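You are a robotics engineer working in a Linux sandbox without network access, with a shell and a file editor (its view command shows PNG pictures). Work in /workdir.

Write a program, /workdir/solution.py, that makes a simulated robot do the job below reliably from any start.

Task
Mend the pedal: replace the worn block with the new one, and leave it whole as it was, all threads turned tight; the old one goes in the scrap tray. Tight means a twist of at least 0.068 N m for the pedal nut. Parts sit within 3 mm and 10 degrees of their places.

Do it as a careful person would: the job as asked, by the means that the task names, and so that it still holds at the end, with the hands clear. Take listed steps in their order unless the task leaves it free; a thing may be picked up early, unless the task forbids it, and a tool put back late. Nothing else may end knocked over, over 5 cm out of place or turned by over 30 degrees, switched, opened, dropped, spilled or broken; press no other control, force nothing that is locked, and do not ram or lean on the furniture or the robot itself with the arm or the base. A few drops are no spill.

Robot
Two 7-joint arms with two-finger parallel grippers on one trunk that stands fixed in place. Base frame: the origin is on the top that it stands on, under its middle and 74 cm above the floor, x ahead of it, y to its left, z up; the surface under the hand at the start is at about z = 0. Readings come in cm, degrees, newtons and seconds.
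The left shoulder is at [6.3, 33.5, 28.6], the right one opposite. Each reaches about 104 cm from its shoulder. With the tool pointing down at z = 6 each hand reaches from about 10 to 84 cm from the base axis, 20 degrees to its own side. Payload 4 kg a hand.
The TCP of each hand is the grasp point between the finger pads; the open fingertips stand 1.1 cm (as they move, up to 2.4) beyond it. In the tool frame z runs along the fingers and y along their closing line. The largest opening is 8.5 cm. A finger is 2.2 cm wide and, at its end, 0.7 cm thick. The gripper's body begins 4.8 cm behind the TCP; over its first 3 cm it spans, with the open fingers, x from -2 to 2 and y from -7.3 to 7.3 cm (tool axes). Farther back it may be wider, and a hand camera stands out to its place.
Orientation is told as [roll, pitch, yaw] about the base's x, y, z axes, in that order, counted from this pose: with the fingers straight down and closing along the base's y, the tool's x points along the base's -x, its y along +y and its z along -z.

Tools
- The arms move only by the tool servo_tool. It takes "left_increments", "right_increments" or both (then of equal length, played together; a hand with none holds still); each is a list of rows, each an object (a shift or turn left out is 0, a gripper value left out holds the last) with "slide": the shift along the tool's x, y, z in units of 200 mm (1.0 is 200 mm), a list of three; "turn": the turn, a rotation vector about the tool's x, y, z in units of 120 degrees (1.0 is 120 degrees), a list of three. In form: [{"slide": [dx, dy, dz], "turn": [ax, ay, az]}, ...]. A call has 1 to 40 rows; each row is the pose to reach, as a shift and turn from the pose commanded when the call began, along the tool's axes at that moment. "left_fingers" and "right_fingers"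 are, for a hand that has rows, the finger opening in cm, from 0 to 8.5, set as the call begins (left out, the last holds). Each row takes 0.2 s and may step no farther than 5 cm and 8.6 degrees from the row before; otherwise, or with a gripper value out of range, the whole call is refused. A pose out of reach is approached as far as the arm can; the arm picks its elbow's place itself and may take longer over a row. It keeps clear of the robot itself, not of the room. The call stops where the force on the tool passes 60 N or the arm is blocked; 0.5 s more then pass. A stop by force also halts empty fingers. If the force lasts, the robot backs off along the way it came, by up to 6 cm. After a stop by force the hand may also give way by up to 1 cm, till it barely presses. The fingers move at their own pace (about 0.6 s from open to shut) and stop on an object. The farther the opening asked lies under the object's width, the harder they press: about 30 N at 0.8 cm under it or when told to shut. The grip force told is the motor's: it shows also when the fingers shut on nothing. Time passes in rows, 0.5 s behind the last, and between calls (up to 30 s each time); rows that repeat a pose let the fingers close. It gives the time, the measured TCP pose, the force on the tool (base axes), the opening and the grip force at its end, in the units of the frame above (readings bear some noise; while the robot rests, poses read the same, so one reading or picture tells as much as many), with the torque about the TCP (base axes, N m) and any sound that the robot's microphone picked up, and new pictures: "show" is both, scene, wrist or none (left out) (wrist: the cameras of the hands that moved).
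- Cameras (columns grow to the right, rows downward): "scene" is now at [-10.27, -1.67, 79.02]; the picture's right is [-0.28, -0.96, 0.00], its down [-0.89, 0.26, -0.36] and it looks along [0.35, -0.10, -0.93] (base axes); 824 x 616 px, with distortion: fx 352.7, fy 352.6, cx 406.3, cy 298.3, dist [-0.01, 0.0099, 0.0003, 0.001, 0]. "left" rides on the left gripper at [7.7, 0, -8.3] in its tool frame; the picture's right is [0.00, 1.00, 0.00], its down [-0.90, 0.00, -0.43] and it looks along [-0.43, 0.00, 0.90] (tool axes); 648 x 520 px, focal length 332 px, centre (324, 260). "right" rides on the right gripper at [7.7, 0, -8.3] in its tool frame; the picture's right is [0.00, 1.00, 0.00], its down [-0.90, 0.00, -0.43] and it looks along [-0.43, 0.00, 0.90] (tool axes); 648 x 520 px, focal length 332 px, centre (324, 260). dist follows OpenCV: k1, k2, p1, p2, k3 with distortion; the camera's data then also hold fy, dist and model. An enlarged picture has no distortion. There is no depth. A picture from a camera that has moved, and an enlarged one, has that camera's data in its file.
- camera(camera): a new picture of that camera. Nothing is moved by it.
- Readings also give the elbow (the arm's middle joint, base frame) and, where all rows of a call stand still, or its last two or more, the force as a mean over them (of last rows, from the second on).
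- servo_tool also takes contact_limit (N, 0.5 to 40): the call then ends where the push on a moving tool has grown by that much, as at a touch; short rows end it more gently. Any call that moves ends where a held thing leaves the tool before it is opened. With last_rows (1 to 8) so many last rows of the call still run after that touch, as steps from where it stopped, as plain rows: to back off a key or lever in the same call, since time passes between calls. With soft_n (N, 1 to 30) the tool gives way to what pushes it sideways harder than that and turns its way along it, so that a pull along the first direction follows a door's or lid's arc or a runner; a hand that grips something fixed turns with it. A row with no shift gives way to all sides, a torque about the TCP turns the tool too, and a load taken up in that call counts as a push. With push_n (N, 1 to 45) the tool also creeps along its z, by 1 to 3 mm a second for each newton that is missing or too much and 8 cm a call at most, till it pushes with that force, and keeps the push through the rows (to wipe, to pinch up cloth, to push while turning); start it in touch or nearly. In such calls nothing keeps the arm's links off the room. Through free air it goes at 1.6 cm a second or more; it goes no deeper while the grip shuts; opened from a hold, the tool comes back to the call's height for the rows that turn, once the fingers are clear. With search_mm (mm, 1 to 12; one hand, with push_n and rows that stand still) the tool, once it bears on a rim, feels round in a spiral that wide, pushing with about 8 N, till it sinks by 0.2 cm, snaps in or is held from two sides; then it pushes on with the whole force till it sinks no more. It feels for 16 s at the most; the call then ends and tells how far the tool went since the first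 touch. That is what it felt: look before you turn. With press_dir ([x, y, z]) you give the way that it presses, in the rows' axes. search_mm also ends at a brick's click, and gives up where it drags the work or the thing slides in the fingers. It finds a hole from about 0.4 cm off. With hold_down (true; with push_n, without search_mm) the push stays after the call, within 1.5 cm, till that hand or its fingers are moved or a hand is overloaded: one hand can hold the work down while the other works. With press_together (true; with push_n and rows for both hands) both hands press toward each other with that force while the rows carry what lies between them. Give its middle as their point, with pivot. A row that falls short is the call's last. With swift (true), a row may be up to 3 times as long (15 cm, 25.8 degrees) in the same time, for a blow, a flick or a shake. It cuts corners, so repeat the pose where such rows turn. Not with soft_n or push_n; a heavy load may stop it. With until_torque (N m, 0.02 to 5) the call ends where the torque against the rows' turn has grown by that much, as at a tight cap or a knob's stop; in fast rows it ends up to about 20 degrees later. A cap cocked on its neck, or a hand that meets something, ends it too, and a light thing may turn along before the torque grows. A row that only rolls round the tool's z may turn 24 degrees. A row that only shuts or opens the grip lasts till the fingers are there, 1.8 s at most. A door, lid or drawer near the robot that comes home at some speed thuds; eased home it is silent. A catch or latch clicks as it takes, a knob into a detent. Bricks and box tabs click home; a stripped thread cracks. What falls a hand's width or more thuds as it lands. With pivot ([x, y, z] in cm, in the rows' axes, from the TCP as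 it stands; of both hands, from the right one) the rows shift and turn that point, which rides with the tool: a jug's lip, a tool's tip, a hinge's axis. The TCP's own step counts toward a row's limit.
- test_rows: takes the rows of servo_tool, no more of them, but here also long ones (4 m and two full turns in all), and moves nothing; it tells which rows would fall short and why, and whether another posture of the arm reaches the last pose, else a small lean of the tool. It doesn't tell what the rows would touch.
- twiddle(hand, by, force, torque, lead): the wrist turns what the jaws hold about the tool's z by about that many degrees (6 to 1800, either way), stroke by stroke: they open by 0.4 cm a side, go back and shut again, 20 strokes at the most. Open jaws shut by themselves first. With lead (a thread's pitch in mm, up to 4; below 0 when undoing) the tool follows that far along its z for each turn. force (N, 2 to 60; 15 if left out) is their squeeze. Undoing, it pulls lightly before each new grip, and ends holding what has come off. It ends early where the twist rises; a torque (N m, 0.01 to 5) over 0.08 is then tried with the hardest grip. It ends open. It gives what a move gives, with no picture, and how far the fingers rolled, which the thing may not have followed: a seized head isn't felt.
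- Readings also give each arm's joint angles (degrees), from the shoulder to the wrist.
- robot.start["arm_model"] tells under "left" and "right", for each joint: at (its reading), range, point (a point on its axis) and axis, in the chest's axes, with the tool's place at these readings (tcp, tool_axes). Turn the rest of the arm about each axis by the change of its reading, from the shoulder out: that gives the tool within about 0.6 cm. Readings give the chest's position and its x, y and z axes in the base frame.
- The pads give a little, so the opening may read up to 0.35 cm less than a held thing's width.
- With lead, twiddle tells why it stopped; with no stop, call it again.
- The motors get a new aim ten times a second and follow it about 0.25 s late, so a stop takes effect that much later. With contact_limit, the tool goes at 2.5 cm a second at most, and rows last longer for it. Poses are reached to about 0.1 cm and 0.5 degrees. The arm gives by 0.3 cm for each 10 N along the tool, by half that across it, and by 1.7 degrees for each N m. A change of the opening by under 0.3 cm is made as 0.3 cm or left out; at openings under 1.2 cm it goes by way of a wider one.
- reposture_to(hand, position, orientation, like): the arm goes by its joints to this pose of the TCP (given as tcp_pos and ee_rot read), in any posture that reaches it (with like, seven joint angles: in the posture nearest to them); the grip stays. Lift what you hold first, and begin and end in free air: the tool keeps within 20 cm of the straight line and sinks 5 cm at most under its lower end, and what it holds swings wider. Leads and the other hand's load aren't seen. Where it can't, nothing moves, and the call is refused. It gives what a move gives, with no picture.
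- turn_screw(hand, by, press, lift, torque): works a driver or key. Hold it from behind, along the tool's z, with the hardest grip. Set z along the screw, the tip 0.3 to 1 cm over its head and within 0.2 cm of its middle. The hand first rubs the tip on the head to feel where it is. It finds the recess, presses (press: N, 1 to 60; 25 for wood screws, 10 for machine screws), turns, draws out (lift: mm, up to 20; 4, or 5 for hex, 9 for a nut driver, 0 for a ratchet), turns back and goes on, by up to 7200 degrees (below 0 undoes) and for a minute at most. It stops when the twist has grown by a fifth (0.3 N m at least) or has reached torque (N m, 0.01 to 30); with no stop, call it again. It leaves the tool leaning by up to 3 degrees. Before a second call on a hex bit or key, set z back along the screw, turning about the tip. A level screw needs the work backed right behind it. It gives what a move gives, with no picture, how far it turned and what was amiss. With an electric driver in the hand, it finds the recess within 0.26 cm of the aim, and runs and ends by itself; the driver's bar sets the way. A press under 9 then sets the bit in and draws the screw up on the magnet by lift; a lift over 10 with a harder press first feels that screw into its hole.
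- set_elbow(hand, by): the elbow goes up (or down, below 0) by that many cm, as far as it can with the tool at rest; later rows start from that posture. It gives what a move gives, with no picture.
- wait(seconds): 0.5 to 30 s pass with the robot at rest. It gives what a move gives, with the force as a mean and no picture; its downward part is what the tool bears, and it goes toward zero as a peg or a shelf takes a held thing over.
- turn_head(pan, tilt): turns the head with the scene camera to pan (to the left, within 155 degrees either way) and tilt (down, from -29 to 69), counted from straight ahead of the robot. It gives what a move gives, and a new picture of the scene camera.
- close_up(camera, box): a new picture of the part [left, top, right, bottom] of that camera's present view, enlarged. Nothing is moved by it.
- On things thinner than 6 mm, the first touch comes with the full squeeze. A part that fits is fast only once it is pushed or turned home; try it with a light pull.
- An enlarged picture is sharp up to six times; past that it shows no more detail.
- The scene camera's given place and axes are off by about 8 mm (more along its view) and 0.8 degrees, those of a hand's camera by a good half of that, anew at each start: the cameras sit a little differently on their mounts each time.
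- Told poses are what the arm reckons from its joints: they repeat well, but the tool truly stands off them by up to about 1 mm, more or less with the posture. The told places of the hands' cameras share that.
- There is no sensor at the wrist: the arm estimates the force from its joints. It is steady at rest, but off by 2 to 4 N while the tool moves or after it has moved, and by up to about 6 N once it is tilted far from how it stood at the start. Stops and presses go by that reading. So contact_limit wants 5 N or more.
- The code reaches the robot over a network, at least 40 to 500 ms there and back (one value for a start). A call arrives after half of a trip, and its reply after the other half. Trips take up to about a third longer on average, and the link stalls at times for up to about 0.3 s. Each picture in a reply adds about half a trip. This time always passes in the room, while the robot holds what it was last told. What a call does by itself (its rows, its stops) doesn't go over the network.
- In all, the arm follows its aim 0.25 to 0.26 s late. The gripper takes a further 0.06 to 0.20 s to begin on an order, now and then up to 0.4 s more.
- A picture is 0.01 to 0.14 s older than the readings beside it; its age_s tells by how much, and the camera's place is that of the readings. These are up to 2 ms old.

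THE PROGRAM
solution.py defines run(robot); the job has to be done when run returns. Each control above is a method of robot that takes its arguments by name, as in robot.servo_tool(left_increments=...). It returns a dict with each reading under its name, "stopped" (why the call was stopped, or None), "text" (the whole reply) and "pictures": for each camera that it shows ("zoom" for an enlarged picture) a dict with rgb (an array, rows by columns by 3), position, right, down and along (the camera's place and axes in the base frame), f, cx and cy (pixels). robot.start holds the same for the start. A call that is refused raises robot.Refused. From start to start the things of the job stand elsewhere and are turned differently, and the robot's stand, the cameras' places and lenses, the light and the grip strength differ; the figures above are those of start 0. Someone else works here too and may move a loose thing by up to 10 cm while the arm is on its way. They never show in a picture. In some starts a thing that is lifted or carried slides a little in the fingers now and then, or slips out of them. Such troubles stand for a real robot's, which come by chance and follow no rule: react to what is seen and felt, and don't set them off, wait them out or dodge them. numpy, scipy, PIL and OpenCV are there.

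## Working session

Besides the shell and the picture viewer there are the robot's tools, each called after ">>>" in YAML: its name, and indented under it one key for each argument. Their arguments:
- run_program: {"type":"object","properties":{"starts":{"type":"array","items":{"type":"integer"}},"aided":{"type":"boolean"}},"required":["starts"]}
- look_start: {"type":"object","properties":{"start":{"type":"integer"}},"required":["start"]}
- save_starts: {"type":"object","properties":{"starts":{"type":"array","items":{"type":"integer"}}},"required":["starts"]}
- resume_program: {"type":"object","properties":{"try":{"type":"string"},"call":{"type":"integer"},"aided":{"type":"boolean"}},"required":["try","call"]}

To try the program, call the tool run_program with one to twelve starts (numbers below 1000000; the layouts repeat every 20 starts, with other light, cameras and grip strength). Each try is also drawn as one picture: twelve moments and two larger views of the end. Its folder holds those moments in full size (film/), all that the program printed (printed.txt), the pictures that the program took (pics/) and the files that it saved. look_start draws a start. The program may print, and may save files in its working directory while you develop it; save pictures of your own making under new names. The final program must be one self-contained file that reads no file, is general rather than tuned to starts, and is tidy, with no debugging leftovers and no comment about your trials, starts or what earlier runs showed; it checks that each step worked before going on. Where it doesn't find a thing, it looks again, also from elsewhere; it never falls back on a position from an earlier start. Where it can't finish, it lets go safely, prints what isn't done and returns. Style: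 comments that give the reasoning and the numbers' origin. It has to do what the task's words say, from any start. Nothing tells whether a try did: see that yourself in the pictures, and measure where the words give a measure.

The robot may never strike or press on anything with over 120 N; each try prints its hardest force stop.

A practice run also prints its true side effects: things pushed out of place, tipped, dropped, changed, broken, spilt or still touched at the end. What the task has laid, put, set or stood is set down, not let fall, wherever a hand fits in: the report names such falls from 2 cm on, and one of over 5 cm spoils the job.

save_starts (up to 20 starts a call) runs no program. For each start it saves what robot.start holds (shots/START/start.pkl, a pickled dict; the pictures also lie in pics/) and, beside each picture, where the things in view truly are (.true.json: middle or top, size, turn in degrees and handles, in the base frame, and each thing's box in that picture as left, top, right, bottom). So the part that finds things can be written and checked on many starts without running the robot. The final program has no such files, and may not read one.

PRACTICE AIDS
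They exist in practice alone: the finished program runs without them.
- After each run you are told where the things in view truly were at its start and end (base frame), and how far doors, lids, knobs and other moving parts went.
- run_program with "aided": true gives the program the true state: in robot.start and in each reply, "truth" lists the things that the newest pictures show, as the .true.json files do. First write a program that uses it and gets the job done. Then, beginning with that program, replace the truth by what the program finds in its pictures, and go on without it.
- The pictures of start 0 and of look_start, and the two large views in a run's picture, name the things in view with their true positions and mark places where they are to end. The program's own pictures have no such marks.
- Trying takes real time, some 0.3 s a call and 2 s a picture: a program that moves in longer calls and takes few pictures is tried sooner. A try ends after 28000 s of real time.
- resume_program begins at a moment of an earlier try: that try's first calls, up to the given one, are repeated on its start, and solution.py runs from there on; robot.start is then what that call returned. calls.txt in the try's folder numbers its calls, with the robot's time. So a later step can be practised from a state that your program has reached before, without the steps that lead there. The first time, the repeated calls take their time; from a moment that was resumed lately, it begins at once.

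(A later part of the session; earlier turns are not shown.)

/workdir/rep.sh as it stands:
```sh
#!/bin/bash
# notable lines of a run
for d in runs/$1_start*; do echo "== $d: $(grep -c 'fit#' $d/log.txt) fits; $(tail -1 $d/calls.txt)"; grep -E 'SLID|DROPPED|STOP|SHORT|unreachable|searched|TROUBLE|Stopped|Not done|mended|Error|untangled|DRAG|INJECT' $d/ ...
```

```bash
cd /workdir && sed -i 's/|thud//; s/|MOVED//' rep.sh && ./rep.sh 038 200 24 | grep -v 'FALSE STOP' | sed 's/ F \[.*el \[[^]]*\]//'
```

```text
== runs/038_start19: 631 fits; 620 1627.8 s camera
INJECT 0 end plate share 0.15 from [ 27.7  11.2  18.7 -94.5   0. ] -> end plate [17.7, 15.5, 1.0] y-110 t19 | pedal [28.4  8. ]
[ 585.4] DRAG end plate by [-5.  0.]: p [ 21.59 -10.34   6.26] yaw -119.8 tilt -15.1 w 0.00  end plate [17.7, 15.5, 1.0] y-110 t19
[ 590.7] DRAGGED: p [ 16.59 -10.37  10.44] yaw -119.9 tilt -15.0 w 0.00  end plate [17.7, 15.5, 1.0] y-110 t19
[ 717.7] DRAG end plate by [-2.3  0.9]: p [38.02 16.66  3.22] yaw -0.1 tilt 0.0 w 0.00  end plate [17.7, 15.5, 0.9] y-110 t19
[ 722.0] DRAGGED: p [35.74 17.53  8.93] yaw -0.1 tilt -0.1 w 0.00  end plate [17.7, 15.5, 1.0] y-109 t19
[ 917.4] DRAG end plate by [-1.2  2.2]: p [37.96 -6.54  3.25] yaw -0.1 tilt -0.2 w 0.00  end plate [17.7, 15.5, 0.9] y-109 t19
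[ 921.6] DRAGGED: p [36.71 -4.47  9.11] yaw -0.1 tilt -0.3 w 0.00  end plate [17.7, 15.5, 1.0] y-109 t19
[1001.6] DRAG end plate by [-2.5 -4.3]: p [38.01 20.18  3.22] yaw 0.1 tilt -0.1 w 0.00  end plate [17.7, 15.5, 0.9] y-109 t19
[1007.1] DRAGGED: p [35.52 15.91  8.9 ] yaw 0.0 tilt 0.0 w 0.00  end plate [17.7, 15.5, 1.0] y-109 t19
   TROUBLE pick_up <- regain <- persist <run_path>.Failed: the end plate could not be picked up
[1162.5] DRAG end plate by [-1.9 -1.6]: p [38.   16.65  3.19] yaw -0.1 tilt -0.0 w 0.00  end plate [17.7, 15.5, 0.9] y-109 t19
[1166.8] DRAGGED: p [36.13 15.06  8.81] yaw -0.2 tilt 0.1 w 0.00  end plate [17.7, 15.5, 0.9] y-109 t19
[1251.9] DRAG end plate by [-2.3  0.9]: p [33.15 -8.96  6.04] yaw -134.9 tilt 0.1 w 0.00  end plate [17.7, 15.5, 0.9] y-109 t19
[1255.8] DRAGGED: p [30.81 -8.07 10.17] yaw -135.0 tilt -0.1 w 0.00  end plate [17.7, 15.5, 0.9] y-109 t19
[1340.2] DRAG end plate by [-1.9 -1.6]: p [38.02 16.    3.21] yaw -15.3 tilt -0.1 w 0.00  end plate [17.7, 15.5, 0.9] y-109 t19
[1344.5] DRAGGED: p [36.17 14.4   8.78] yaw -15.3 tilt 0.0 w 0.00  end plate [17.7, 15.5, 0.9] y-109 t19
[1384.1] DRAG end plate by [-3.8 -3.2]: p [19.08 -7.78  6.04] yaw -89.7 tilt 0.1 w 0.00  end plate [17.7, 15.5, 0.9] y-109 t19
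[1389.3] DRAGGED: p [ 15.13 -11.03  10.65] yaw -89.8 tilt 0.0 w 0.00  end plate [17.7, 15.5, 0.9] y-109 t19
[1466.3] DRAG end plate by [-2.3  0.9]: p [38.05 16.46  3.22] yaw -0.1 tilt -0.2 w 0.00  end plate [17.7, 15.5, 0.9] y-109 t19
[1470.6] DRAGGED: p [35.7  17.34  8.85] yaw 0.2 tilt 0.1 w 0.00  end plate [17.7, 15.5, 0.9] y-109 t19
   TROUBLE pick_up <- regain <- persist <run_path>.Failed: the end plate could not be picked up
[1552.9] DRAG end plate by [-1.2  2.2]: p [37.96 -7.28  3.22] yaw 0.1 tilt 0.1 w 0.00  end plate [17.7, 15.5, 0.9] y-109 t19
[1557.2] DRAGGED: p [36.74 -5.16  9.16] yaw 0.0 tilt -0.3 w 0.00  end plate [17.7, 15.5, 0.9] y-109 t19
   TROUBLE make_room <- pick_up <- regain <- persist <run_path>.Failed: there is no room to grasp the end plate
== runs/038_start2: 860 fits; 825 1998.8 s camera
INJECT 0 end plate share 0.70 from [  24.    11.8   18.7 -111.     0. ] -> end plate [24.1, 12.2, 1.1] y-111 t0 | pedal [28.4  2.8]
INJECT 1 end plate share 0.00 from [ 28.9   2.1  18.7 -90.1   0. ] -> end plate [33.7, 3.4, 2.6] y-82 t90 | pedal [28.4  2.8]
[ 628.7] DRAG end plate by [ 2.3 -0.9]: p [ 22.06 -13.08   6.27] yaw -179.7 tilt -15.1 w 0.00  end plate [33.7, 3.4, 2.6] y-82 t90
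[ 632.5] DRAGGED: p [ 24.38 -13.95  10.33] yaw -180.2 tilt -15.0 w 0.00  end plate [33.7, 3.4, 2.6] y-82 t90
[ 837.3] DRAG end plate by [2.5 4.3]: p [ 34.4  -14.26   6.04] yaw -149.8 tilt -0.1 w 0.00  end plate [33.7, 3.4, 2.6] y-82 t90
[ 842.3] DRAGGED: p [36.86 -9.91 10.26] yaw -149.8 tilt 0.0 w 0.00  end plate [33.7, 3.4, 2.6] y-82 t90
   TROUBLE pick_up <- regain <- persist <run_path>.Failed: the end plate could not be picked up
[ 870.9] DRAG end plate by [-0.4  2.5]: p [39.12 -9.07  3.94] yaw -29.8 tilt 0.2 w 0.00  end plate [33.7, 3.4, 2.6] y-82 t90
[ 875.7] DRAGGED: p [38.68 -6.64 12.45] yaw -29.7 tilt 0.2 w 0.00  end plate [33.7, 3.4, 2.6] y-82 t90
[ 990.7] DRAG end plate by [2.5 0. ]: p [37.9  21.24  3.2 ] yaw -120.0 tilt 0.0 w 0.00  end plate [33.7, 3.4, 2.6] y-82 t90
[ 995.4] DRAGGED: p [40.41 21.16 10.74] yaw -119.9 tilt 0.4 w 0.00  end plate [33.7, 3.4, 2.6] y-82 t90
[1104.3] DRAG end plate by [1.3 2.2]: p [38.08 10.15  3.22] yaw -120.0 tilt -0.1 w 0.00  end plate [33.7, 3.4, 2.6] y-82 t90
[1108.7] DRAGGED: p [39.32 12.31 10.55] yaw -119.9 tilt 0.1 w 0.00  end plate [33.7, 3.4, 2.6] y-82 t90
[1189.2] DRAG end plate by [2.5 0. ]: p [37.84 21.34  3.23] yaw -120.2 tilt 0.1 w 0.00  end plate [33.7, 3.4, 2.6] y-82 t90
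[1193.6] DRAGGED: p [40.3  21.35 10.41] yaw -120.2 tilt 0.4 w 0.00  end plate [33.7, 3.4, 2.6] y-82 t90
   TROUBLE pick_up <- regain <- persist <run_path>.Failed: the end plate could not be picked up
[1351.3] DRAG end plate by [-4.7  1.7]: p [ 17.74 -16.16   3.46] yaw -119.9 tilt -14.8 w 0.00  end plate [33.7, 3.4, 2.6] y-82 t90
[1357.0] DRAGGED: p [ 13.   -14.39   9.87] yaw -119.8 tilt -14.7 w 0.00  end plate [33.7, 3.4, 2.6] y-82 t90
[1586.1] DRAG end plate by [2.5 0. ]: p [17.73 17.54  3.22] yaw -105.0 tilt 0.0 w 0.00  end plate [33.7, 3.4, 2.6] y-82 t90
[1590.5] DRAGGED: p [20.21 17.52 10.37] yaw -105.1 tilt 0.2 w 0.00  end plate [33.7, 3.4, 2.6] y-82 t90
   TROUBLE pick_up <- regain <- persist <run_path>.Failed: the end plate could not be picked up
   TROUBLE pick_up <- regain <- persist <- run <run_path>.Failed: the end plate could not be picked up
Stopped the end plate could not be picked up
== runs/038_start5: 112 fits; 279 578.5 s camera
INJECT 0 end plate share 0.70 from [  24.4   18.4   18.7 -111.     0. ] -> end plate [24.2, 19.3, 1.1] y-112 t0 | pedal [28.5  8.1]
INJECT 1 end plate share 0.00 from [ 28.5   7.8  18.7 -90.2   0. ] -> end plate [28.2, 8.5, 14.3] y-90 t1 | pedal [28.5  8.1]
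INJECT 2 end plate share 0.00 from [ 28.4   9.1  18.7 -90.2   0. ] -> end plate [28.3, 9.6, 14.3] y-90 t0 | pedal [28.5  8.1]
INJECT 3 end plate share 0.70 from [  24.2   16.7   18.7 -111.     0. ] -> end plate [24.2, 16.6, 1.1] y-111 t0 | pedal [28.5  8.1]
   SLID end plate [-0.43  0.04  2.2 ] t0 -> [ 0.49 -5.46 18.14] t180 at 575.9 (held 2.8 s)
   STOP stopped in row 6 (right hand): the held thing left the tool; the commanded pose is now the measured one
   TROUBLE play <- <genexpr> <- follow <- move <- travel <- run <run_path>.Dropped: a part slipped out of the fingers
Stopped a part slipped out of the fingers
== runs/038_start7: 67 fits; 258 522.6 s camera
INJECT 0 end plate share 0.00 from [ 22.3  19.2  18.7 -90.1   0. ] -> end plate [15.9, 18.5, 1.1] y-54 t0 | pedal [23.6 18. ]
[ 424.7] DRAG end plate by [-5.  0.]: p [16.31 18.49  3.51] yaw 0.1 tilt -15.1 w 0.00  end plate [15.9, 18.5, 1.1] y-54 t0
[ 429.8] DRAGGED: p [11.35 18.55  7.58] yaw -0.1 tilt -15.0 w 0.00  end plate [11.6, 18.5, 0.8] y-37 t10
   unreachable [  11.4   18.7    2.  -216.9    7.5]  row 2, 3, 4, 5, 6, 7, 8, 9 (row 2: the arm would meet the other arm; short by 0.0 cm and 25.0 degrees; another posture of
   unreachable [ 11.1  18.9   2.  -36.9 -15. ]  row 2, 3, 4 (row 2: the arm would meet the other arm; short by 0.3 cm and 8.0 degrees; no clear posture reaches the last 
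   unreachable [  11.1   18.9    2.  -216.9   15. ]  row 2, 3, 4, 5, 6, 7, 8, 9 (row 2: the arm would meet the other arm; short by 0.1 cm and 25.0 degrees; no clear posture r
   unreachable [ 10.9  19.    2.1 -36.9 -22.5]  row 2, 3, 4 (row 2: the arm would meet the other arm; short by 0.6 cm and 16.0 degrees; no clear posture reaches the last
   unreachable [  11.6   18.5    1.8 -216.9    0. ]  row 2, 3, 4, 5, 6, 7, 8 (row 2: the arm would meet the other arm; short by 0.0 cm and 24.0 degrees; another posture of th
   unreachable [  10.9   19.     2.1 -216.9   22.5]  row 2, 3, 4, 5, 6, 7, 8, 9 (row 2: the arm would meet the other arm; short by 0.1 cm and 25.0 degrees; no clear posture r
   unreachable [  11.3   18.7    2.  -216.9    7.5]  row 2, 3, 4, 5, 6, 7, 8, 9 (row 2: the arm would meet the other arm; short by 0.0 cm and 25.0 degrees; another posture of
   unreachable [ 11.1  18.9   2.  -36.9 -15. ]  row 2, 3, 4 (row 2: the arm would meet the other arm; short by 0.3 cm and 8.0 degrees; no clear posture reaches the last 
   unreachable [  11.1   18.9    2.  -216.9   15. ]  row 2, 3, 4, 5, 6, 7, 8, 9 (row 2: the arm would meet the other arm; short by 0.1 cm and 25.0 degrees; no clear posture r
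   unreachable [ 10.9  19.    2.1 -36.9 -22.5]  row 2, 3, 4 (row 2: the arm would meet the other arm; short by 0.6 cm and 15.0 degrees; no clear posture reaches the last
   unreachable [  11.6   18.5    1.8 -216.9    0. ]  row 2, 3, 4, 5, 6, 7, 8 (row 2: the arm would meet the other arm; short by 0.0 cm and 24.0 degrees; another posture of th
   unreachable [  10.9   19.     2.1 -216.9   22.5]  row 2, 3, 4, 5, 6, 7, 8, 9 (row 2: the arm would meet the other arm; short by 0.1 cm and 25.0 degrees; no clear posture r
   unreachable [ 10.9  19.    2.1 -36.9 -30. ]  row 2, 3, 4 (row 2: the arm would meet the other arm; short by 0.6 cm and 23.0 degrees; no clear posture reaches the last
   unreachable [  10.9   19.     2.1 -216.9   30. ]  row 2, 3, 4, 5, 6, 7, 8, 9 (row 2: the arm would meet the other arm; short by 0.1 cm and 25.0 degrees; no clear posture r
   unreachable [  6.6  18.5   4.  -90.    0. ]  row 2, 3, 4, 5 (row 2: the arm would meet the other arm; short by 0.0 cm and 15.0 degrees; no clear posture reaches the l
   unreachable [   6.6   18.5    4.  -105.     0. ]  row 2, 3, 4, 5 (row 2: the arm would meet the other arm; short by 0.0 cm and 22.0 degrees; no clear posture reaches the l
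   unreachable [  6.6  18.5   4.  -75.    0. ]  row 2, 3, 4 (row 2: the arm would meet the other arm; short by 0.1 cm and 27.0 degrees; no clear posture reaches the last
   unreachable [   6.6   18.5    4.  -120.     0. ]  row 2, 3, 4, 5, 6 (row 2: the arm would meet the other arm; short by 0.0 cm and 16.0 degrees; another posture of the arm 
   unreachable [  6.6  18.5   4.  -60.    0. ]  row 2, 3 (row 2: the arm would meet the other arm; short by 0.0 cm and 12.0 degrees; another posture of the arm reaches t
   unreachable [   6.6   18.5    4.  -135.     0. ]  row 2, 3, 4, 5, 6 (row 2: the arm would meet the other arm; short by 0.0 cm and 21.0 degrees; another posture of the arm 
[ 493.3] DRAG end plate by [-5.  0.]: p [11.51 18.53  3.49] yaw -45.2 tilt 0.0 w 0.00  end plate [11.6, 18.5, 0.8] y-37 t10
```

```bash
cd /workdir && wc -l src/*.py && cat src/a_geometry.py
```

```text
  178 src/a_geometry.py
  205 src/b_vision.py
  218 src/c_hand.py
 1079 src/d_job.py
 1680 total
"""Mend the pedal with the right hand: cap, nuts and end plate off, blocks swapped, all back on.

Every place comes from the cameras: the outline of a part's known shape is fitted to the edges
in a picture.  Heights are then settled by touch.  Lengths are in cm and angles in degrees.
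"""
from collections import namedtuple
from contextlib import suppress
from dataclasses import dataclass, replace
from functools import cache
from itertools import product
from operator import attrgetter, itemgetter

import cv2
import numpy as np
from scipy.spatial import ConvexHull, cKDTree
from scipy.spatial.transform import Rotation


class Failed(Exception):
    """A step did not work."""


class Dropped(Failed):
    """The held part has left the fingers."""


# ------------------------------------------------------------------------------- poses and shapes

def turn(axis, degrees):
    return Rotation.from_euler(axis, degrees, degrees=True).as_matrix()


def pose(place=(0, 0, 0), axes=np.eye(3)):
    T = np.eye(4)
    T[:3, :3], T[:3, 3] = axes, place
    return T


def put(T, points):
    return np.asarray(points, float) @ T[:3, :3].T + T[:3, 3]


def nudged(T, change, axes=np.eye(3)):
    """T shifted by change[:3] and turned about its own origin by change[3:], along these axes."""
    spin = Rotation.from_rotvec(axes @ change[3:], degrees=True).as_matrix()
    return pose(T[:3, 3] + axes @ change[:3], spin @ T[:3, :3])


def heading(vector):
    return np.degrees(np.arctan2(vector[1], vector[0]))


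def nearest(angle, to, period):
    """The angle that equals this one up to whole periods and lies nearest to another."""
    return angle + period * np.round((to - angle) / period)


def lathe(profile, x=0.0, y=0.0, sides=36):
    """Points of an upright round body, from its (radius, height) pairs."""
    angles = np.arange(sides) * 2 * np.pi / sides
    return np.array([(x + r * np.cos(a), y + r * np.sin(a), z) for r, z in profile for a in angles])


def box(xs, ys, zs):
    return np.array(list(product(xs, ys, zs)), float)


def slab(x, y, profile):
    """A body with rounded upright edges: a lathed profile at each of the corners (±x, ±y)."""
    return np.vstack([lathe(profile, a, b, 12) for a in (-x, x) for b in (-y, y)])


# The parts' measures, taken from close pictures of them.  Each has its origin in the middle of
# its foot; the pedal and its end plate are long in y.
ROD_Y = 3.3             # the rods stand this far from the axle
BASE_TOP = 2.8          # heights on the pedal: the top of its base,
BLOCK_SEAT = 4.7        # the blocks' feet,
PLATE_SEAT = 12.3       # the underside of the end plate,
PLATE_TOP = 12.6        # its top, which bears the nuts and the cap,
ROD_TOP = 13.3          # the ends of the rods and of the axle,
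PEDAL_TOP = 14.0        # and the top of the cap
BOARD_TOP = 0.9         # over the table
TRAY_FLOOR = 0.4
PITCH = 0.1             # M6

# An outline is the rim of a convex set of points as the camera sees it.  Inside it the picture
# has the named colour (None: any colour that differs from the outside); the bodies in "behind"
# belong to the same thing and may hide it.  One that is "underneath" shows only from below.
Outline = namedtuple('Outline', 'points colour samples behind underneath', defaults=((), False))


@dataclass(eq=False)
class Kind:
    body: np.ndarray
    outlines: list
    colour: str         # what gives it away in a whole picture
    width: float        # across the jaws
    height: float
    period: int         # the turn after which it looks the same
    grip: float = 0     # how far over its foot the fingertips hold it
    falls: tuple = ()   # the angles at which it comes to rest when it is tipped over
    leans: range = ()   # and those at which something else may prop it up
    slack: float = 0.03     # how far its true outline may lie off this one


CAP_BODY = lathe([(1.3, 0), (1.3, 1.0), (1.16, 1.23), (0.6, 1.36), (0.1, 1.4)])
CAP = Kind(CAP_BODY, [Outline(CAP_BODY, 'red', 60), Outline(lathe([(1.02, 0)]), None, 30, underneath=True)],
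           'red', 2.6, 1.4, 5, 0.15, (90, 180), range(15, 180, 15))

NUT_BODY = np.vstack([lathe([(0.577, 0), (0.577, 0.5)], sides=6),
                      lathe([(0.46 * np.cos(e), 0.67 + 0.46 * np.sin(e))
                             for e in np.radians(range(0, 91, 15))], sides=24)])
NUT = Kind(NUT_BODY, [Outline(NUT_BODY, 'brass', 48)], 'brass', 1.0, 1.13, 60, 0, (90,), range(20, 180, 20))

# The plate is gripped across its middle, so here it lies with its length along the tool's x.
# It is so thin that the fingertips reach past it where they can.
PLATE_BODY = np.vstack([lathe([(1.3, 0), (1.3, 0.3)], x) for x in (-ROD_Y, ROD_Y)]
                       + [box([0], (-1.7, 1.7), (0, 0.3))])
PLATE = Kind(PLATE_BODY, [Outline(PLATE_BODY, None, 110), Outline(lathe([(1.03, 0.3)]), None, 30)]
             + [Outline(lathe([(0.33, 0.3)], x), None, 12) for x in (-ROD_Y, ROD_Y)],
             'odd', 3.4, 0.3, 180, -0.5, (), range(10, 90, 10))

BORE = Outline(lathe([(0.33, 7.6)]), None, 14)
BLOCK_BODY = np.vstack([slab(1.025, 1.025, [(0.1, 0), (0.1, 7.6)]),                 # the core and its tread
                        box((-1.2, 1.2), (-0.85, 0.85), (0.25, 7.35)), box((-0.85, 0.85), (-1.2, 1.2), (0.25, 7.35))])
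BLOCK = Kind(BLOCK_BODY, [Outline(BLOCK_BODY, 'rubber', 110), BORE], 'rubber', 2.3, 7.6, 90, 5.6, (90,),
             range(10, 90, 10), 0.05)
WORN_BODY = slab(1, 1, [(0.1, 0), (0.1, 7.6)])
WORN = replace(BLOCK, body=WORN_BODY, outlines=[Outline(WORN_BODY, None, 110), BORE], colour='odd')

TRAY_BODY = slab(4.82, 4.38, [(0.9, 0), (1.1, 2.8)])
TRAY = Kind(TRAY_BODY, [Outline(TRAY_BODY, 'green', 100)], 'green', 11.0, 2.8, 180, slack=0.1)
TRAY_INSIDE = 5.5, 5.0

BOARD_HALF = 10, 23.5
BOARD_BODY = box((-10, 10), (-23.5, 23.5), (-BOARD_TOP, 0))
BOARD = Kind(BOARD_BODY, [Outline(BOARD_BODY, None, 200)], 'wood', 20, BOARD_TOP, 180)

# The leaflet is an A3 sheet that leans back by 20 degrees.  Only its foot is in the pictures.
LEAFLET_FACE = put(pose(axes=turn('y', 20)), box([0], np.linspace(-21, 21, 29), np.arange(0, 29)))
LEAFLET = Kind(LEAFLET_FACE, [Outline(LEAFLET_FACE[LEAFLET_FACE[:, 2] < 8], 'pale', 200)], 'pale', 42, 26.5, 360)

BASE_BODY = slab(3.8, 4.8, [(0.2 * np.cos(e), 1.4 + np.sign(e) * 1.2 + 0.2 * np.sin(e))
                            for e in np.radians((-60, -30, -1, 1, 30, 60, 90))])
FRAME_BODY = slab(0.4, ROD_Y, [(1.3, 4.2), (1.3, PEDAL_TOP)])
POSTS = np.vstack([lathe([(r, ROD_TOP)], 0, y) for r, y in ((0.3, -ROD_Y), (1.0, 0), (0.3, ROD_Y))])
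PEDAL = Kind(np.vstack([BASE_BODY, FRAME_BODY]), [Outline(BASE_BODY, 'blue', 140, [FRAME_BODY])],
             'blue', 8.0, PEDAL_TOP, 180)

# While the pedal is whole, the cap and the plate give marks 10 cm nearer to the camera than the
# base.  Marks at two depths tell a camera that is shifted from one that is turned.
SEATED_CAP = Outline(CAP_BODY + (0, 0, PLATE_TOP), 'red', 60)
SEATED_PLATE = Outline(put(pose((0, 0, PLATE_SEAT), turn('z', 90)), PLATE_BODY), None, 100,
                       [SEATED_CAP.points] + [NUT_BODY + (0, y, PLATE_TOP) for y in (-ROD_Y, ROD_Y)])
CAPPED_PEDAL = replace(PEDAL, outlines=PEDAL.outlines + [SEATED_CAP], colour='red')


def resting(kind, place, yaw, tipped=0, spin=0):
    """The pose of a part that lies on the ground with its middle over a place."""
    if kind is NUT and tipped:
        spin = 30                               # it lies on a flat, not on a corner
    axes = turn('z', yaw) @ turn('y', -tipped) @ turn('z', spin)
    middle = axes[:, 2] * kind.height / 2
    return pose(np.array(place) - (middle[0], middle[1], (kind.body @ axes[2]).min()), axes)


def ground_under(kind, T):
    """The place on the ground under a part's middle."""
    return np.append(put(T, (0, 0, kind.height / 2))[:2], put(T, kind.body)[:, 2].min())


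def within(T, half, points):
    """Whether points lie over a rectangle with these half sides round T."""
    return np.all(abs(put(np.linalg.inv(T), points)[..., :2]) < half, axis=-1)


def on_end(T):
    return abs(T[2, 2]) > 0.85
```

```bash
cd /workdir && cat src/b_vision.py src/c_hand.py
```

```text
# ----------------------------------------------------------------------------------------- vision

def ramp(x, none, full):
    return np.clip((x - none) / (full - none), 0, 1).astype(np.float32)


def sample(image, pixels, outside=None):
    pixels = pixels.astype(np.float32)
    border = cv2.BORDER_REPLICATE if outside is None else cv2.BORDER_CONSTANT
    return cv2.remap(image, pixels[..., 0], pixels[..., 1], cv2.INTER_LINEAR,
                     borderMode=border, borderValue=outside or 0)


class View:
    """A picture with its camera, its colour classes and the pixels that are hidden in it."""

    WOOD = np.array([0.24, 0.35])       # log(R/G) and log(G/B) of the board in neutral light

    def __init__(self, picture, mount=np.zeros(6), cast=np.zeros(2)):
        self.rgb = picture['rgb'].astype(np.float32)
        self.told = pose(picture['position'],
                         np.column_stack([picture[axis] for axis in ('right', 'down', 'along')]))
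        self.f, self.centre = picture['f'], np.array([picture['cx'], picture['cy']]) - 0.5
        self.remount(mount)
        self.hidden = np.zeros(self.rgb.shape[:2], np.float32)
        self.paint(cast)

    def remount(self, mount):
        self.camera = nudged(self.told, mount, self.told[:3, :3])

    def paint(self, cast):
        """Ratios of the channels hardly change with shade or exposure; the 8 calms dark pixels."""
        self.log = np.log(cv2.GaussianBlur(self.rgb, (0, 0), 0.8) + 8)
        rg = self.log[..., 0] - self.log[..., 1] - cast[0]
        gb = self.log[..., 1] - self.log[..., 2] - cast[1]
        self.light = self.log.mean(2)
        warm = ramp(rg + gb, 0.1, 0.35)
        level = np.median(self.light[warm > 0.5]) if warm.mean() > 0.05 else np.median(self.light)
        green = ramp(rg, 0, -0.25) * ramp(gb, 0, 0.2)
        self.colours = {
            'wood': warm * ramp(rg, 0.55, 0.4) * ramp(gb, 0.8, 0.6),
            'pale': ramp(self.light - level, -0.8, 0.2),
            'green': green,
            'blue': ramp(rg + gb, 0.55, 0.2) * (1 - green),     # its sides mirror the wood a little
            'red': ramp(rg - 0.5 * np.maximum(gb, 0), 0.2, 0.5),
            'brass': ramp(gb, 0.45, 0.75) * ramp(rg, -0.2, 0) * ramp(rg, 0.75, 0.55),
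            'rubber': ramp(abs(rg) + abs(gb), 0.42, 0.2) * ramp(self.light - level, -0.1, -0.5)}
        # Steel and faded rubber have no colour of their own: they only differ from what is round them.
        around = np.log(cv2.medianBlur(self.rgb.astype(np.uint8), 71).astype(np.float32) + 8)
        change = self.log - around
        self.colours['odd'] = ramp(abs(change[..., 0] - change[..., 2]) + 0.3 * abs(change.mean(2)), 0.1, 0.35)

    def project(self, points):
        q = (points - self.camera[:3, 3]) @ self.camera[:3, :3]
        return q[..., :2] / np.maximum(q[..., 2:], 0.5) * self.f + self.centre

    def at_height(self, pixel, z):
        ray = self.camera[:3, :3] @ np.append((pixel - self.centre) / self.f, 1)
        return self.camera[:3, 3] + ray * (z - self.camera[2, 3]) / ray[2]

    def pixels_per_cm(self, point):
        return self.f / ((point - self.camera[:3, 3]) @ self.camera[:3, 2])

    def cover(self, bodies):
        mask = np.zeros(self.rgb.shape[:2], np.uint8)
        for body in bodies:
            cv2.fillConvexPoly(mask, cv2.convexHull(self.project(body).round().astype(np.int32)), 1)
        return cv2.dilate(mask, np.ones((7, 7), np.uint8)).astype(np.float32)

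    def contrast(self, colour, inner, outer):
        """How much two sets of pixels look like the inside and the outside of a part (up to 1)."""
        if colour:
            return sample(self.colours[colour], inner) - sample(self.colours[colour], outer)
        step = sample(self.log, inner) - sample(self.log, outer)
        return np.minimum(2 * np.linalg.norm(step, axis=-1), 1)

    def rim(self, outline, T):
        """Evenly spread points of an outline, in the part's frame, with their outward normals."""
        pixels = self.project(put(T, outline.points))
        a = cv2.convexHull(pixels.astype(np.float32), returnPoints=False).ravel()
        b = np.roll(a, -1)
        sides = pixels[b] - pixels[a]
        lengths = np.linalg.norm(sides, axis=1) + 1e-9
        ends = np.cumsum(lengths)
        along = (np.arange(outline.samples) + 0.5) * ends[-1] / outline.samples
        k = np.searchsorted(ends, along)
        share = ((ends[k] - along) / lengths[k])[:, None]
        points = outline.points[a[k]] * share + outline.points[b[k]] * (1 - share)
        normals = sides[k, ::-1] * (1, -1) / lengths[k, None]
        keep = np.full(len(k), not outline.underneath or put(np.linalg.inv(T), self.camera[:3, 3])[2] < -4)
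        if outline.behind:
            mask = self.cover([put(T, body) for body in outline.behind])
            keep = sample(mask, self.project(put(T, points))[None])[0] < 0.5
        return points[keep], normals[keep]

    def edges(self, kind, T, reach):
        """For each visible rim point: the nearby edge in the picture, and whether there is one."""
        found = []
        for outline in kind.outlines:
            points, normals = self.rim(outline, T)
            if not len(points):
                continue
            pixels = self.project(put(T, points))
            steps = np.arange(-reach, reach + 0.5)
            line = pixels[:, None] + steps[:, None] * normals[:, None]
            strength = np.mean([self.contrast(outline.colour, line - d * normals[:, None],
                                              line + d * normals[:, None]) for d in (1, 2, 3, 4)], 0)
            best = np.argmax(strength - 0.15 * abs(steps) / reach, 1)
            # The colour class picks the edge; the steepest change of the raw picture places it.
            fine = steps[best, None] + np.arange(-3, 3.1, 0.5)
            line = pixels[:, None] + fine[..., None] * normals[:, None]
            tangent = normals[:, None, ::-1] * (1, -1)
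            profile = sum(sample(self.rgb, line + d * tangent) for d in (-1.5, -0.5, 0.5, 1.5))
            slope = ((profile[:, 2:] - profile[:, :-2]) ** 2).sum(2)
            weight = np.maximum(slope - 0.4 * slope.max(1, keepdims=True), 0) + 1e-6
            offset = (weight * fine[:, 1:-1]).sum(1) / weight.sum(1)
            seen = sample(self.hidden, pixels[None], outside=1)[0] < 0.5
            strong = strength[np.arange(len(best)), best] > 0.25
            found.append(np.column_stack([points, normals, (pixels * normals).sum(1) + offset,
                                          strong])[seen])
        return np.vstack(found) if found else np.zeros((0, 7))

    def misses(self, edges, T):
        """Distances in pixels from the rim points to their edges."""
        return (self.project(put(T, edges[:, :3])) * edges[:, 3:5]).sum(1) - edges[:, 5]


def sweep(view, kind, poses, span, axes=np.eye(3)):
    """The pose, among these and their shifts within ±span, whose outline shows most contrast."""
    span, scale = np.array(span, float), view.pixels_per_cm(poses[0][:3, 3])
    step = max(span.max() / 10, 2.5 / scale)
    while True:
        shifts = box(*[np.arange(-(s // step), s // step + 1) * step for s in span]) @ axes.T
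        gap = max(2.0, 0.8 * step * scale)
        results = []
        for T in poses:
            total, count = np.zeros(len(shifts)), np.zeros(len(shifts))
            for outline in kind.outlines:
                points, normals = view.rim(outline, T)
                if len(points):
                    pixels = view.project(put(T, points) + shifts[:, None])
                    seen = 1 - sample(view.hidden, pixels, outside=1)
                    contrast = view.contrast(outline.colour, pixels - gap * normals, pixels + gap * normals)
                    total += (contrast * seen).sum(1)
                    count += seen.sum(1)
            scores = total / (count + 30)       # a few lucky points must not beat a whole rim
            results.append((scores.max(), pose(shifts[scores.argmax()]) @ T))
        results.sort(key=lambda result: -result[0])
        if step * scale < 4:
            return results[0][1]
        poses = [T for _, T in results[:4]]
        span, step = np.minimum(span, 1.5 * step), step / 3


def solve(misses, count, tolerance):
    """Robust least squares; the unknowns are in units of their prior spread."""
    x = np.zeros(count)
    for _ in range(5):
        r = misses(x)
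        J = np.column_stack([(misses(x + e) - r) / 1e-3 for e in 1e-3 * np.eye(count)])
        # Neighbouring edge points err alike, so each counts as good to 2 pixels only.
        w = 1 / (1 + (r / tolerance) ** 2) / 2 ** 2
        x -= np.linalg.solve(J.T @ (w[:, None] * J) + np.eye(count), J.T @ (w * r) + x)
    return x


# quality: the share of the visible rim that lies on edges; seen: the visible share of the rim.
Fit = namedtuple('Fit', 'pose quality seen')


def fit(views, kind, start, spread, axes=np.eye(3), prior=None):
    """Moves a part till its outlines lie on the edges; spread limits its six ways to move."""
    spread, T = np.array(spread, float), start
    prior = start if prior is None else prior
    for reach in (8, 4, 3):
        edges = [view.edges(kind, T, reach) for view in views]
        strong = [e[e[:, 6] > 0] for e in edges]
        base = T if reach == 8 else prior

        def misses(x):
            moved = nudged(base, x * spread, axes)
            return np.concatenate([view.misses(e, moved) for view, e in zip(views, strong)])

        T = nudged(base, solve(misses, 6, reach / 3) * spread, axes)
    hits = sum(((abs(view.misses(e, T)) < max(1.2, kind.slack * view.pixels_per_cm(T[:3, 3])))).sum()
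               for view, e in zip(views, strong))
    visible = sum(len(e) for e in edges)
    result = Fit(T, hits / max(visible, 20), visible / len(views) / sum(o.samples for o in kind.outlines))
    DEV.fit(views, kind, result)  #dev
    return result


def blobs(view, colour, radius, most):
    """The pixels where a colour gathers over about that radius, the strongest first."""
    heat = cv2.GaussianBlur(view.colours[colour] * (1 - view.hidden), (0, 0), 0.6 * radius)
    size = 2 * int(2 * radius) + 1
    rows, columns = np.nonzero((heat >= cv2.dilate(heat, np.ones((size, size)))) & (heat > 0.25))
    found = []
    for k in np.argsort(-heat[rows, columns]):
        pixel = np.array([columns[k], rows[k]], float)
        if len(found) < most and all(np.linalg.norm(pixel - other) > 2 * radius for other in found):
            found.append(pixel)
    return found


# --------------------------------------------------------------------------------------- the hand

DOWN = np.diag([-1.0, 1.0, -1.0])
SHOULDER = np.array([6.3, -33.5, 28.6])
LEFT_SHOULDER = SHOULDER * (1, -1, 1)
WRIST = 31.0            # from the TCP back to where the wrist's axes meet (arm_model)
UPPER_ARM, FOREARM = 42.1, 31.4
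TOUCH = 5               # N; the least that the force estimate of a moving arm can tell


def tool_pose(state):
    """A state is x, y, z, yaw and a tilt about the closing line, which always stays level."""
    return pose(state[:3], turn('z', state[3]) @ DOWN @ turn('y', state[4]))


def middle_yaw(place):
    """The yaw that puts the last joint in the middle of its range, while the elbow is up."""
    return heading(place[:2] - SHOULDER[:2]) - 180


def tool_state(T, about):
    yaw = nearest(heading(T[:3, 1]) - 90, about, 360)
    return np.array([*T[:3, 3], yaw, np.degrees(np.arctan2(T[2, 0], -T[2, 2]))])


def wrist_distance(state):
    return np.linalg.norm(put(tool_pose(state), (0, 0, -WRIST)) - SHOULDER)


def in_reach(state, leeway=0):
    """The elbow's range lets the wrist be 24.3 to 73.5 from the shoulder; some is kept in hand."""
    wrist = put(tool_pose(state), (0, 0, -WRIST))
    return 25.5 - leeway < wrist_distance(state) < 72.5 + leeway and abs(state[3] - middle_yaw(wrist)) < 155


def tip(opening):
    """How far the fingertips stand beyond the TCP: they swing on links 5.7 long."""
    return np.sqrt(5.715 ** 2 - (opening / 2 - 0.5) ** 2) - 3.29


def finger_boxes(opening):
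    """Pads, links and palm, as ranges along the tool's axes."""
    half, end = opening / 2, tip(opening)
    boxes = [((-2, 2), (-7.4, 7.4), (-7, -4.6))]
    for side in (-1, 1):
        boxes.append(((-1.1, 1.1), sorted((side * half, side * (half + 1.4))), (end - 4, end)))
        boxes.append(((-2, 2), sorted((side * half, side * (half + 3.1))), (-6, end - 3.7)))
    return boxes


# The camera with its counterweight, the gripper's body and the wrist.
HOUSING_BOXES = [((-5.6, 9.8), (-1.8, 1.8), (-13, -7.8)), ((-3.8, 3.8), (-3.8, 3.8), (-13, -8)),
                 ((-5, 8), (-5, 5), (-31, -13))]


def hand_corners(opening):
    return np.vstack([box(*ranges) for ranges in finger_boxes(opening) + HOUSING_BOXES])


def clearance(state, openings, points):
    """The least distance from these points to the hand, at any of these openings; below 0 inside it."""
    local = put(np.linalg.inv(tool_pose(state)), points)
    boxes = np.array(sum(map(finger_boxes, openings), HOUSING_BOXES), float)[:, None]
    gaps = np.maximum(boxes[..., 0] - local, local - boxes[..., 1])
    return np.sqrt((np.maximum(gaps, 0) ** 2).sum(2).min(initial=100)) or gaps.max(2).min()


class Hand:
    """One arm: its latest readings and the ways to move it."""

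    def __init__(self, robot, side):
        self.robot, self.side = robot, side
        self.holding = False                    # whether a loose part should be in the fingers
        self.heard = ''                         # the sounds since this was last emptied
        self.read(robot.start)

    def read(self, reply):
        self.reply, side = reply, self.side
        self.place = np.array(reply[side + '_tcp_pos'], float)
        self.pose = pose(self.place, turn('xyz', reply[side + '_ee_rot']) @ DOWN)
        # Yaw is counted through whole turns; the last joint tells which turn it is in.
        self.joints = reply[side + '_joint angles']
        self.state = tool_state(self.pose, middle_yaw(self.place) + self.joints[6])
        self.yaw, self.tilt = self.state[3:]
        self.width = reply[side + '_gripper_width']
        self.force = np.array(reply.get(side + '_mean force', reply[side + '_wrist_force']), float)
        self.twist = reply[side + '_ft_torque'][2]  #dev
        self.heard += ''.join(line for line in reply['text'].splitlines() if line.startswith('heard'))
        DEV.reply(reply)  #dev

    def down(self):
        """Straight down, in the tool's axes."""
        return [float(v) for v in -self.pose[2, :3]]

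    def increments(self, rows):
        """(shift, turn) rows in the tool's axes, in the robot's units."""
        return {self.side + '_increments': [
            {'slide': [float(v) / 20 for v in shift], 'turn': [float(v) / 120 for v in spin]}
            for shift, spin in rows]}

    def play(self, rows, fingers=None, **options):
        """Tells whether the call was stopped."""
        if fingers is not None:
            options[self.side + '_fingers'] = float(fingers)
        DEV.before(self, rows, options)  #dev
        self.read(self.robot.servo_tool(**self.increments(rows), **options))
        stop = self.reply['stopped'] or ''
        if stop and 'as much as was asked' not in stop: print('   STOP', stop)  #dev
        if 'heard' in self.reply['text']: print('   HEARD', [l for l in self.reply['text'].split('\n') if 'heard' in l])  #dev
        if self.holding and ('left the tool' in stop or self.width < 0.2):
            raise Dropped('a part slipped out of the fingers')
        return bool(stop)

    def path(self, states, pace, swing):
        """Straight lines through these states, in steps of at most pace cm and swing degrees."""
        path = [self.state]
        for state in states:
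            change = state - path[-1]
            count = max(np.linalg.norm(change[:3]) / pace, np.linalg.norm(change[3:]) / swing, 1)
            path += list(np.linspace(path[-1], state, int(np.ceil(count)) + 1)[1:])
        return path

    def rows_for(self, path):
        rows, spin = [], np.zeros(3)
        for state in path:
            T = np.linalg.inv(self.pose) @ tool_pose(state)
            short = Rotation.from_matrix(T[:3, :3]).as_rotvec(degrees=True)
            long = short * (1 - 360 / max(np.linalg.norm(short), 1))    # the same turn, the other way
            spin = long if np.linalg.norm(long - spin) < np.linalg.norm(short - spin) - 90 else short
            rows.append((T[:3, 3], spin))
        return rows

    def can_follow(self, states):
        """Asks the robot, which also knows where its own body is in the way."""
        text = self.robot.test_rows(**self.increments(self.rows_for(self.path(states, 20, 40)[1:])))['text']
        if 'every row is in reach' not in text: print('   unreachable', np.round(states[-1], 1), text[28:150])  #dev
        return 'every row is in reach' in text

    def follow(self, states, pace=3.0, fingers=None, **options):
        """Goes through these states, by pace cm a row; tells whether it was stopped."""
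        path = self.path(states, pace, 7.5)
        # The arm takes up a new aim only once it is 0.1 cm off, and solves big steps roughly:
        # a last row of about 0.4 cm brings it home best.
        last = path[-1] - path[-2]
        size = max(np.linalg.norm(last[:3]) / 0.4, np.linalg.norm(last[3:]) / 2)
        if size > 2:
            path.insert(-1, path[-1] - last / size)
        return any(self.play(self.rows_for(path[first:first + 40]), fingers, **options)
                   for first in range(1, len(path), 40))

    def move(self, *states, **options):
        """Like follow, but the hand has to get there.  An arm that was bent by a load falls short once."""
        for way in (states, states[-1:]):
            if self.follow(way, **options):
                break
            miss = self.state - states[-1]
            if np.linalg.norm(miss[:3]) < 0.6 and np.linalg.norm(miss[3:]) < 3:
                return
            DEV.say('SHORT of %s' % np.round(states[-1], 1)); print([l for l in self.reply['text'].split('\n') if not l.startswith(('left_', 'right_', 'chest', 'head', 'clock'))])  #dev
        raise Failed('the arm did not get where it was sent')

    def rise(self, by, **options):
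        self.move(self.state + (0, 0, by, 0, 0), **options)

    def feel(self, z, pace=0.12, limit=TOUCH, over=None):
        """Goes straight up or down to a height, or till something is felt; tells whether it was.

        The stop comes 0.25 s late: at 0.12 cm a row that adds 0.15 cm, or 5 N.  The force
        estimate alone can stray by as much, so only a second stop in the same place counts."""
        state, before = np.array(self.state if over is None else over), np.inf
        state[2] = z
        while self.follow([state], pace if before == np.inf else min(pace, 0.2), contact_limit=limit):
            if abs(self.place[2] - before) < 0.12:
                return True
            if before != np.inf: print('   STOPPED AGAIN %.2f after %.2f' % (self.place[2], before))  #dev
            before = self.place[2]
        if before != np.inf: print('   FALSE STOP at %.2f, on to %.2f' % (before, self.place[2]))  #dev
        return False

    def grip(self, opening):
        self.play([((0, 0, 0), (0, 0, 0))] * 2, opening)

    def roll(self, by, rise=0.0, fingers=None, pace=15, **options):
        """Turns about the fingers' axis (counter-clockwise from above) from the commanded pose.

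        That pose, unlike the measured one, isn't bent by what the fingers hold, so the axis
        stays put from stroke to stroke.  The fingers move first, in two rows that stand still."""
        shares = list(np.linspace(0, 1, int(np.ceil(abs(by) / pace)) + 1)[1:])
        shares = [0, 0] * (fingers is not None) + shares[:-1] + [1 - min(0.5, 2 / abs(by)), 1]
        return self.play([((0, 0, -rise * s), (0, 0, -by * s)) for s in shares], fingers, **options)

    def rest(self):
        self.read(self.robot.wait(seconds=0.5))

    def raise_elbow(self):
        """Rolling the tool lets the elbow wander; high up it is clear of everything."""
        line = put(self.pose, (0, 0, -WRIST)) - SHOULDER
        length = np.linalg.norm(line)
        along = (length ** 2 + UPPER_ARM ** 2 - FOREARM ** 2) / (2 * length)
        out = np.sqrt(max(UPPER_ARM ** 2 - along ** 2, 0))
        top = SHOULDER[2] + (along * line[2] + out * np.linalg.norm(line[:2])) / length
        lack = top - self.reply[self.side + '_elbow'][2]
        if lack > 5:
            self.read(self.robot.set_elbow(hand=self.side, by=float(lack)))
            DEV.say('elbow raised by %.1f' % lack)  #dev

    def untangle(self):
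        """Turns the shoulder to face the hand; with its back to it, the first joint runs out."""
        bearing = middle_yaw(self.place) + 180
        if abs(self.joints[0] - bearing) > 80:
            # On its way the hand may sink by 5 cm; from 42 cm it still clears the leaflet.
            self.rise(max(42 - self.place[2], 0.5))
            like = [bearing, 15, 0, 80, 0, 85, np.clip(self.yaw - middle_yaw(self.place), -170, 170)]
            self.read(self.robot.reposture_to(hand=self.side, position=self.place.tolist(),
                                              orientation=self.reply[self.side + '_ee_rot'],
                                              like=[float(angle) for angle in like]))
            DEV.say('untangled %s' % self.joints)  #dev
```

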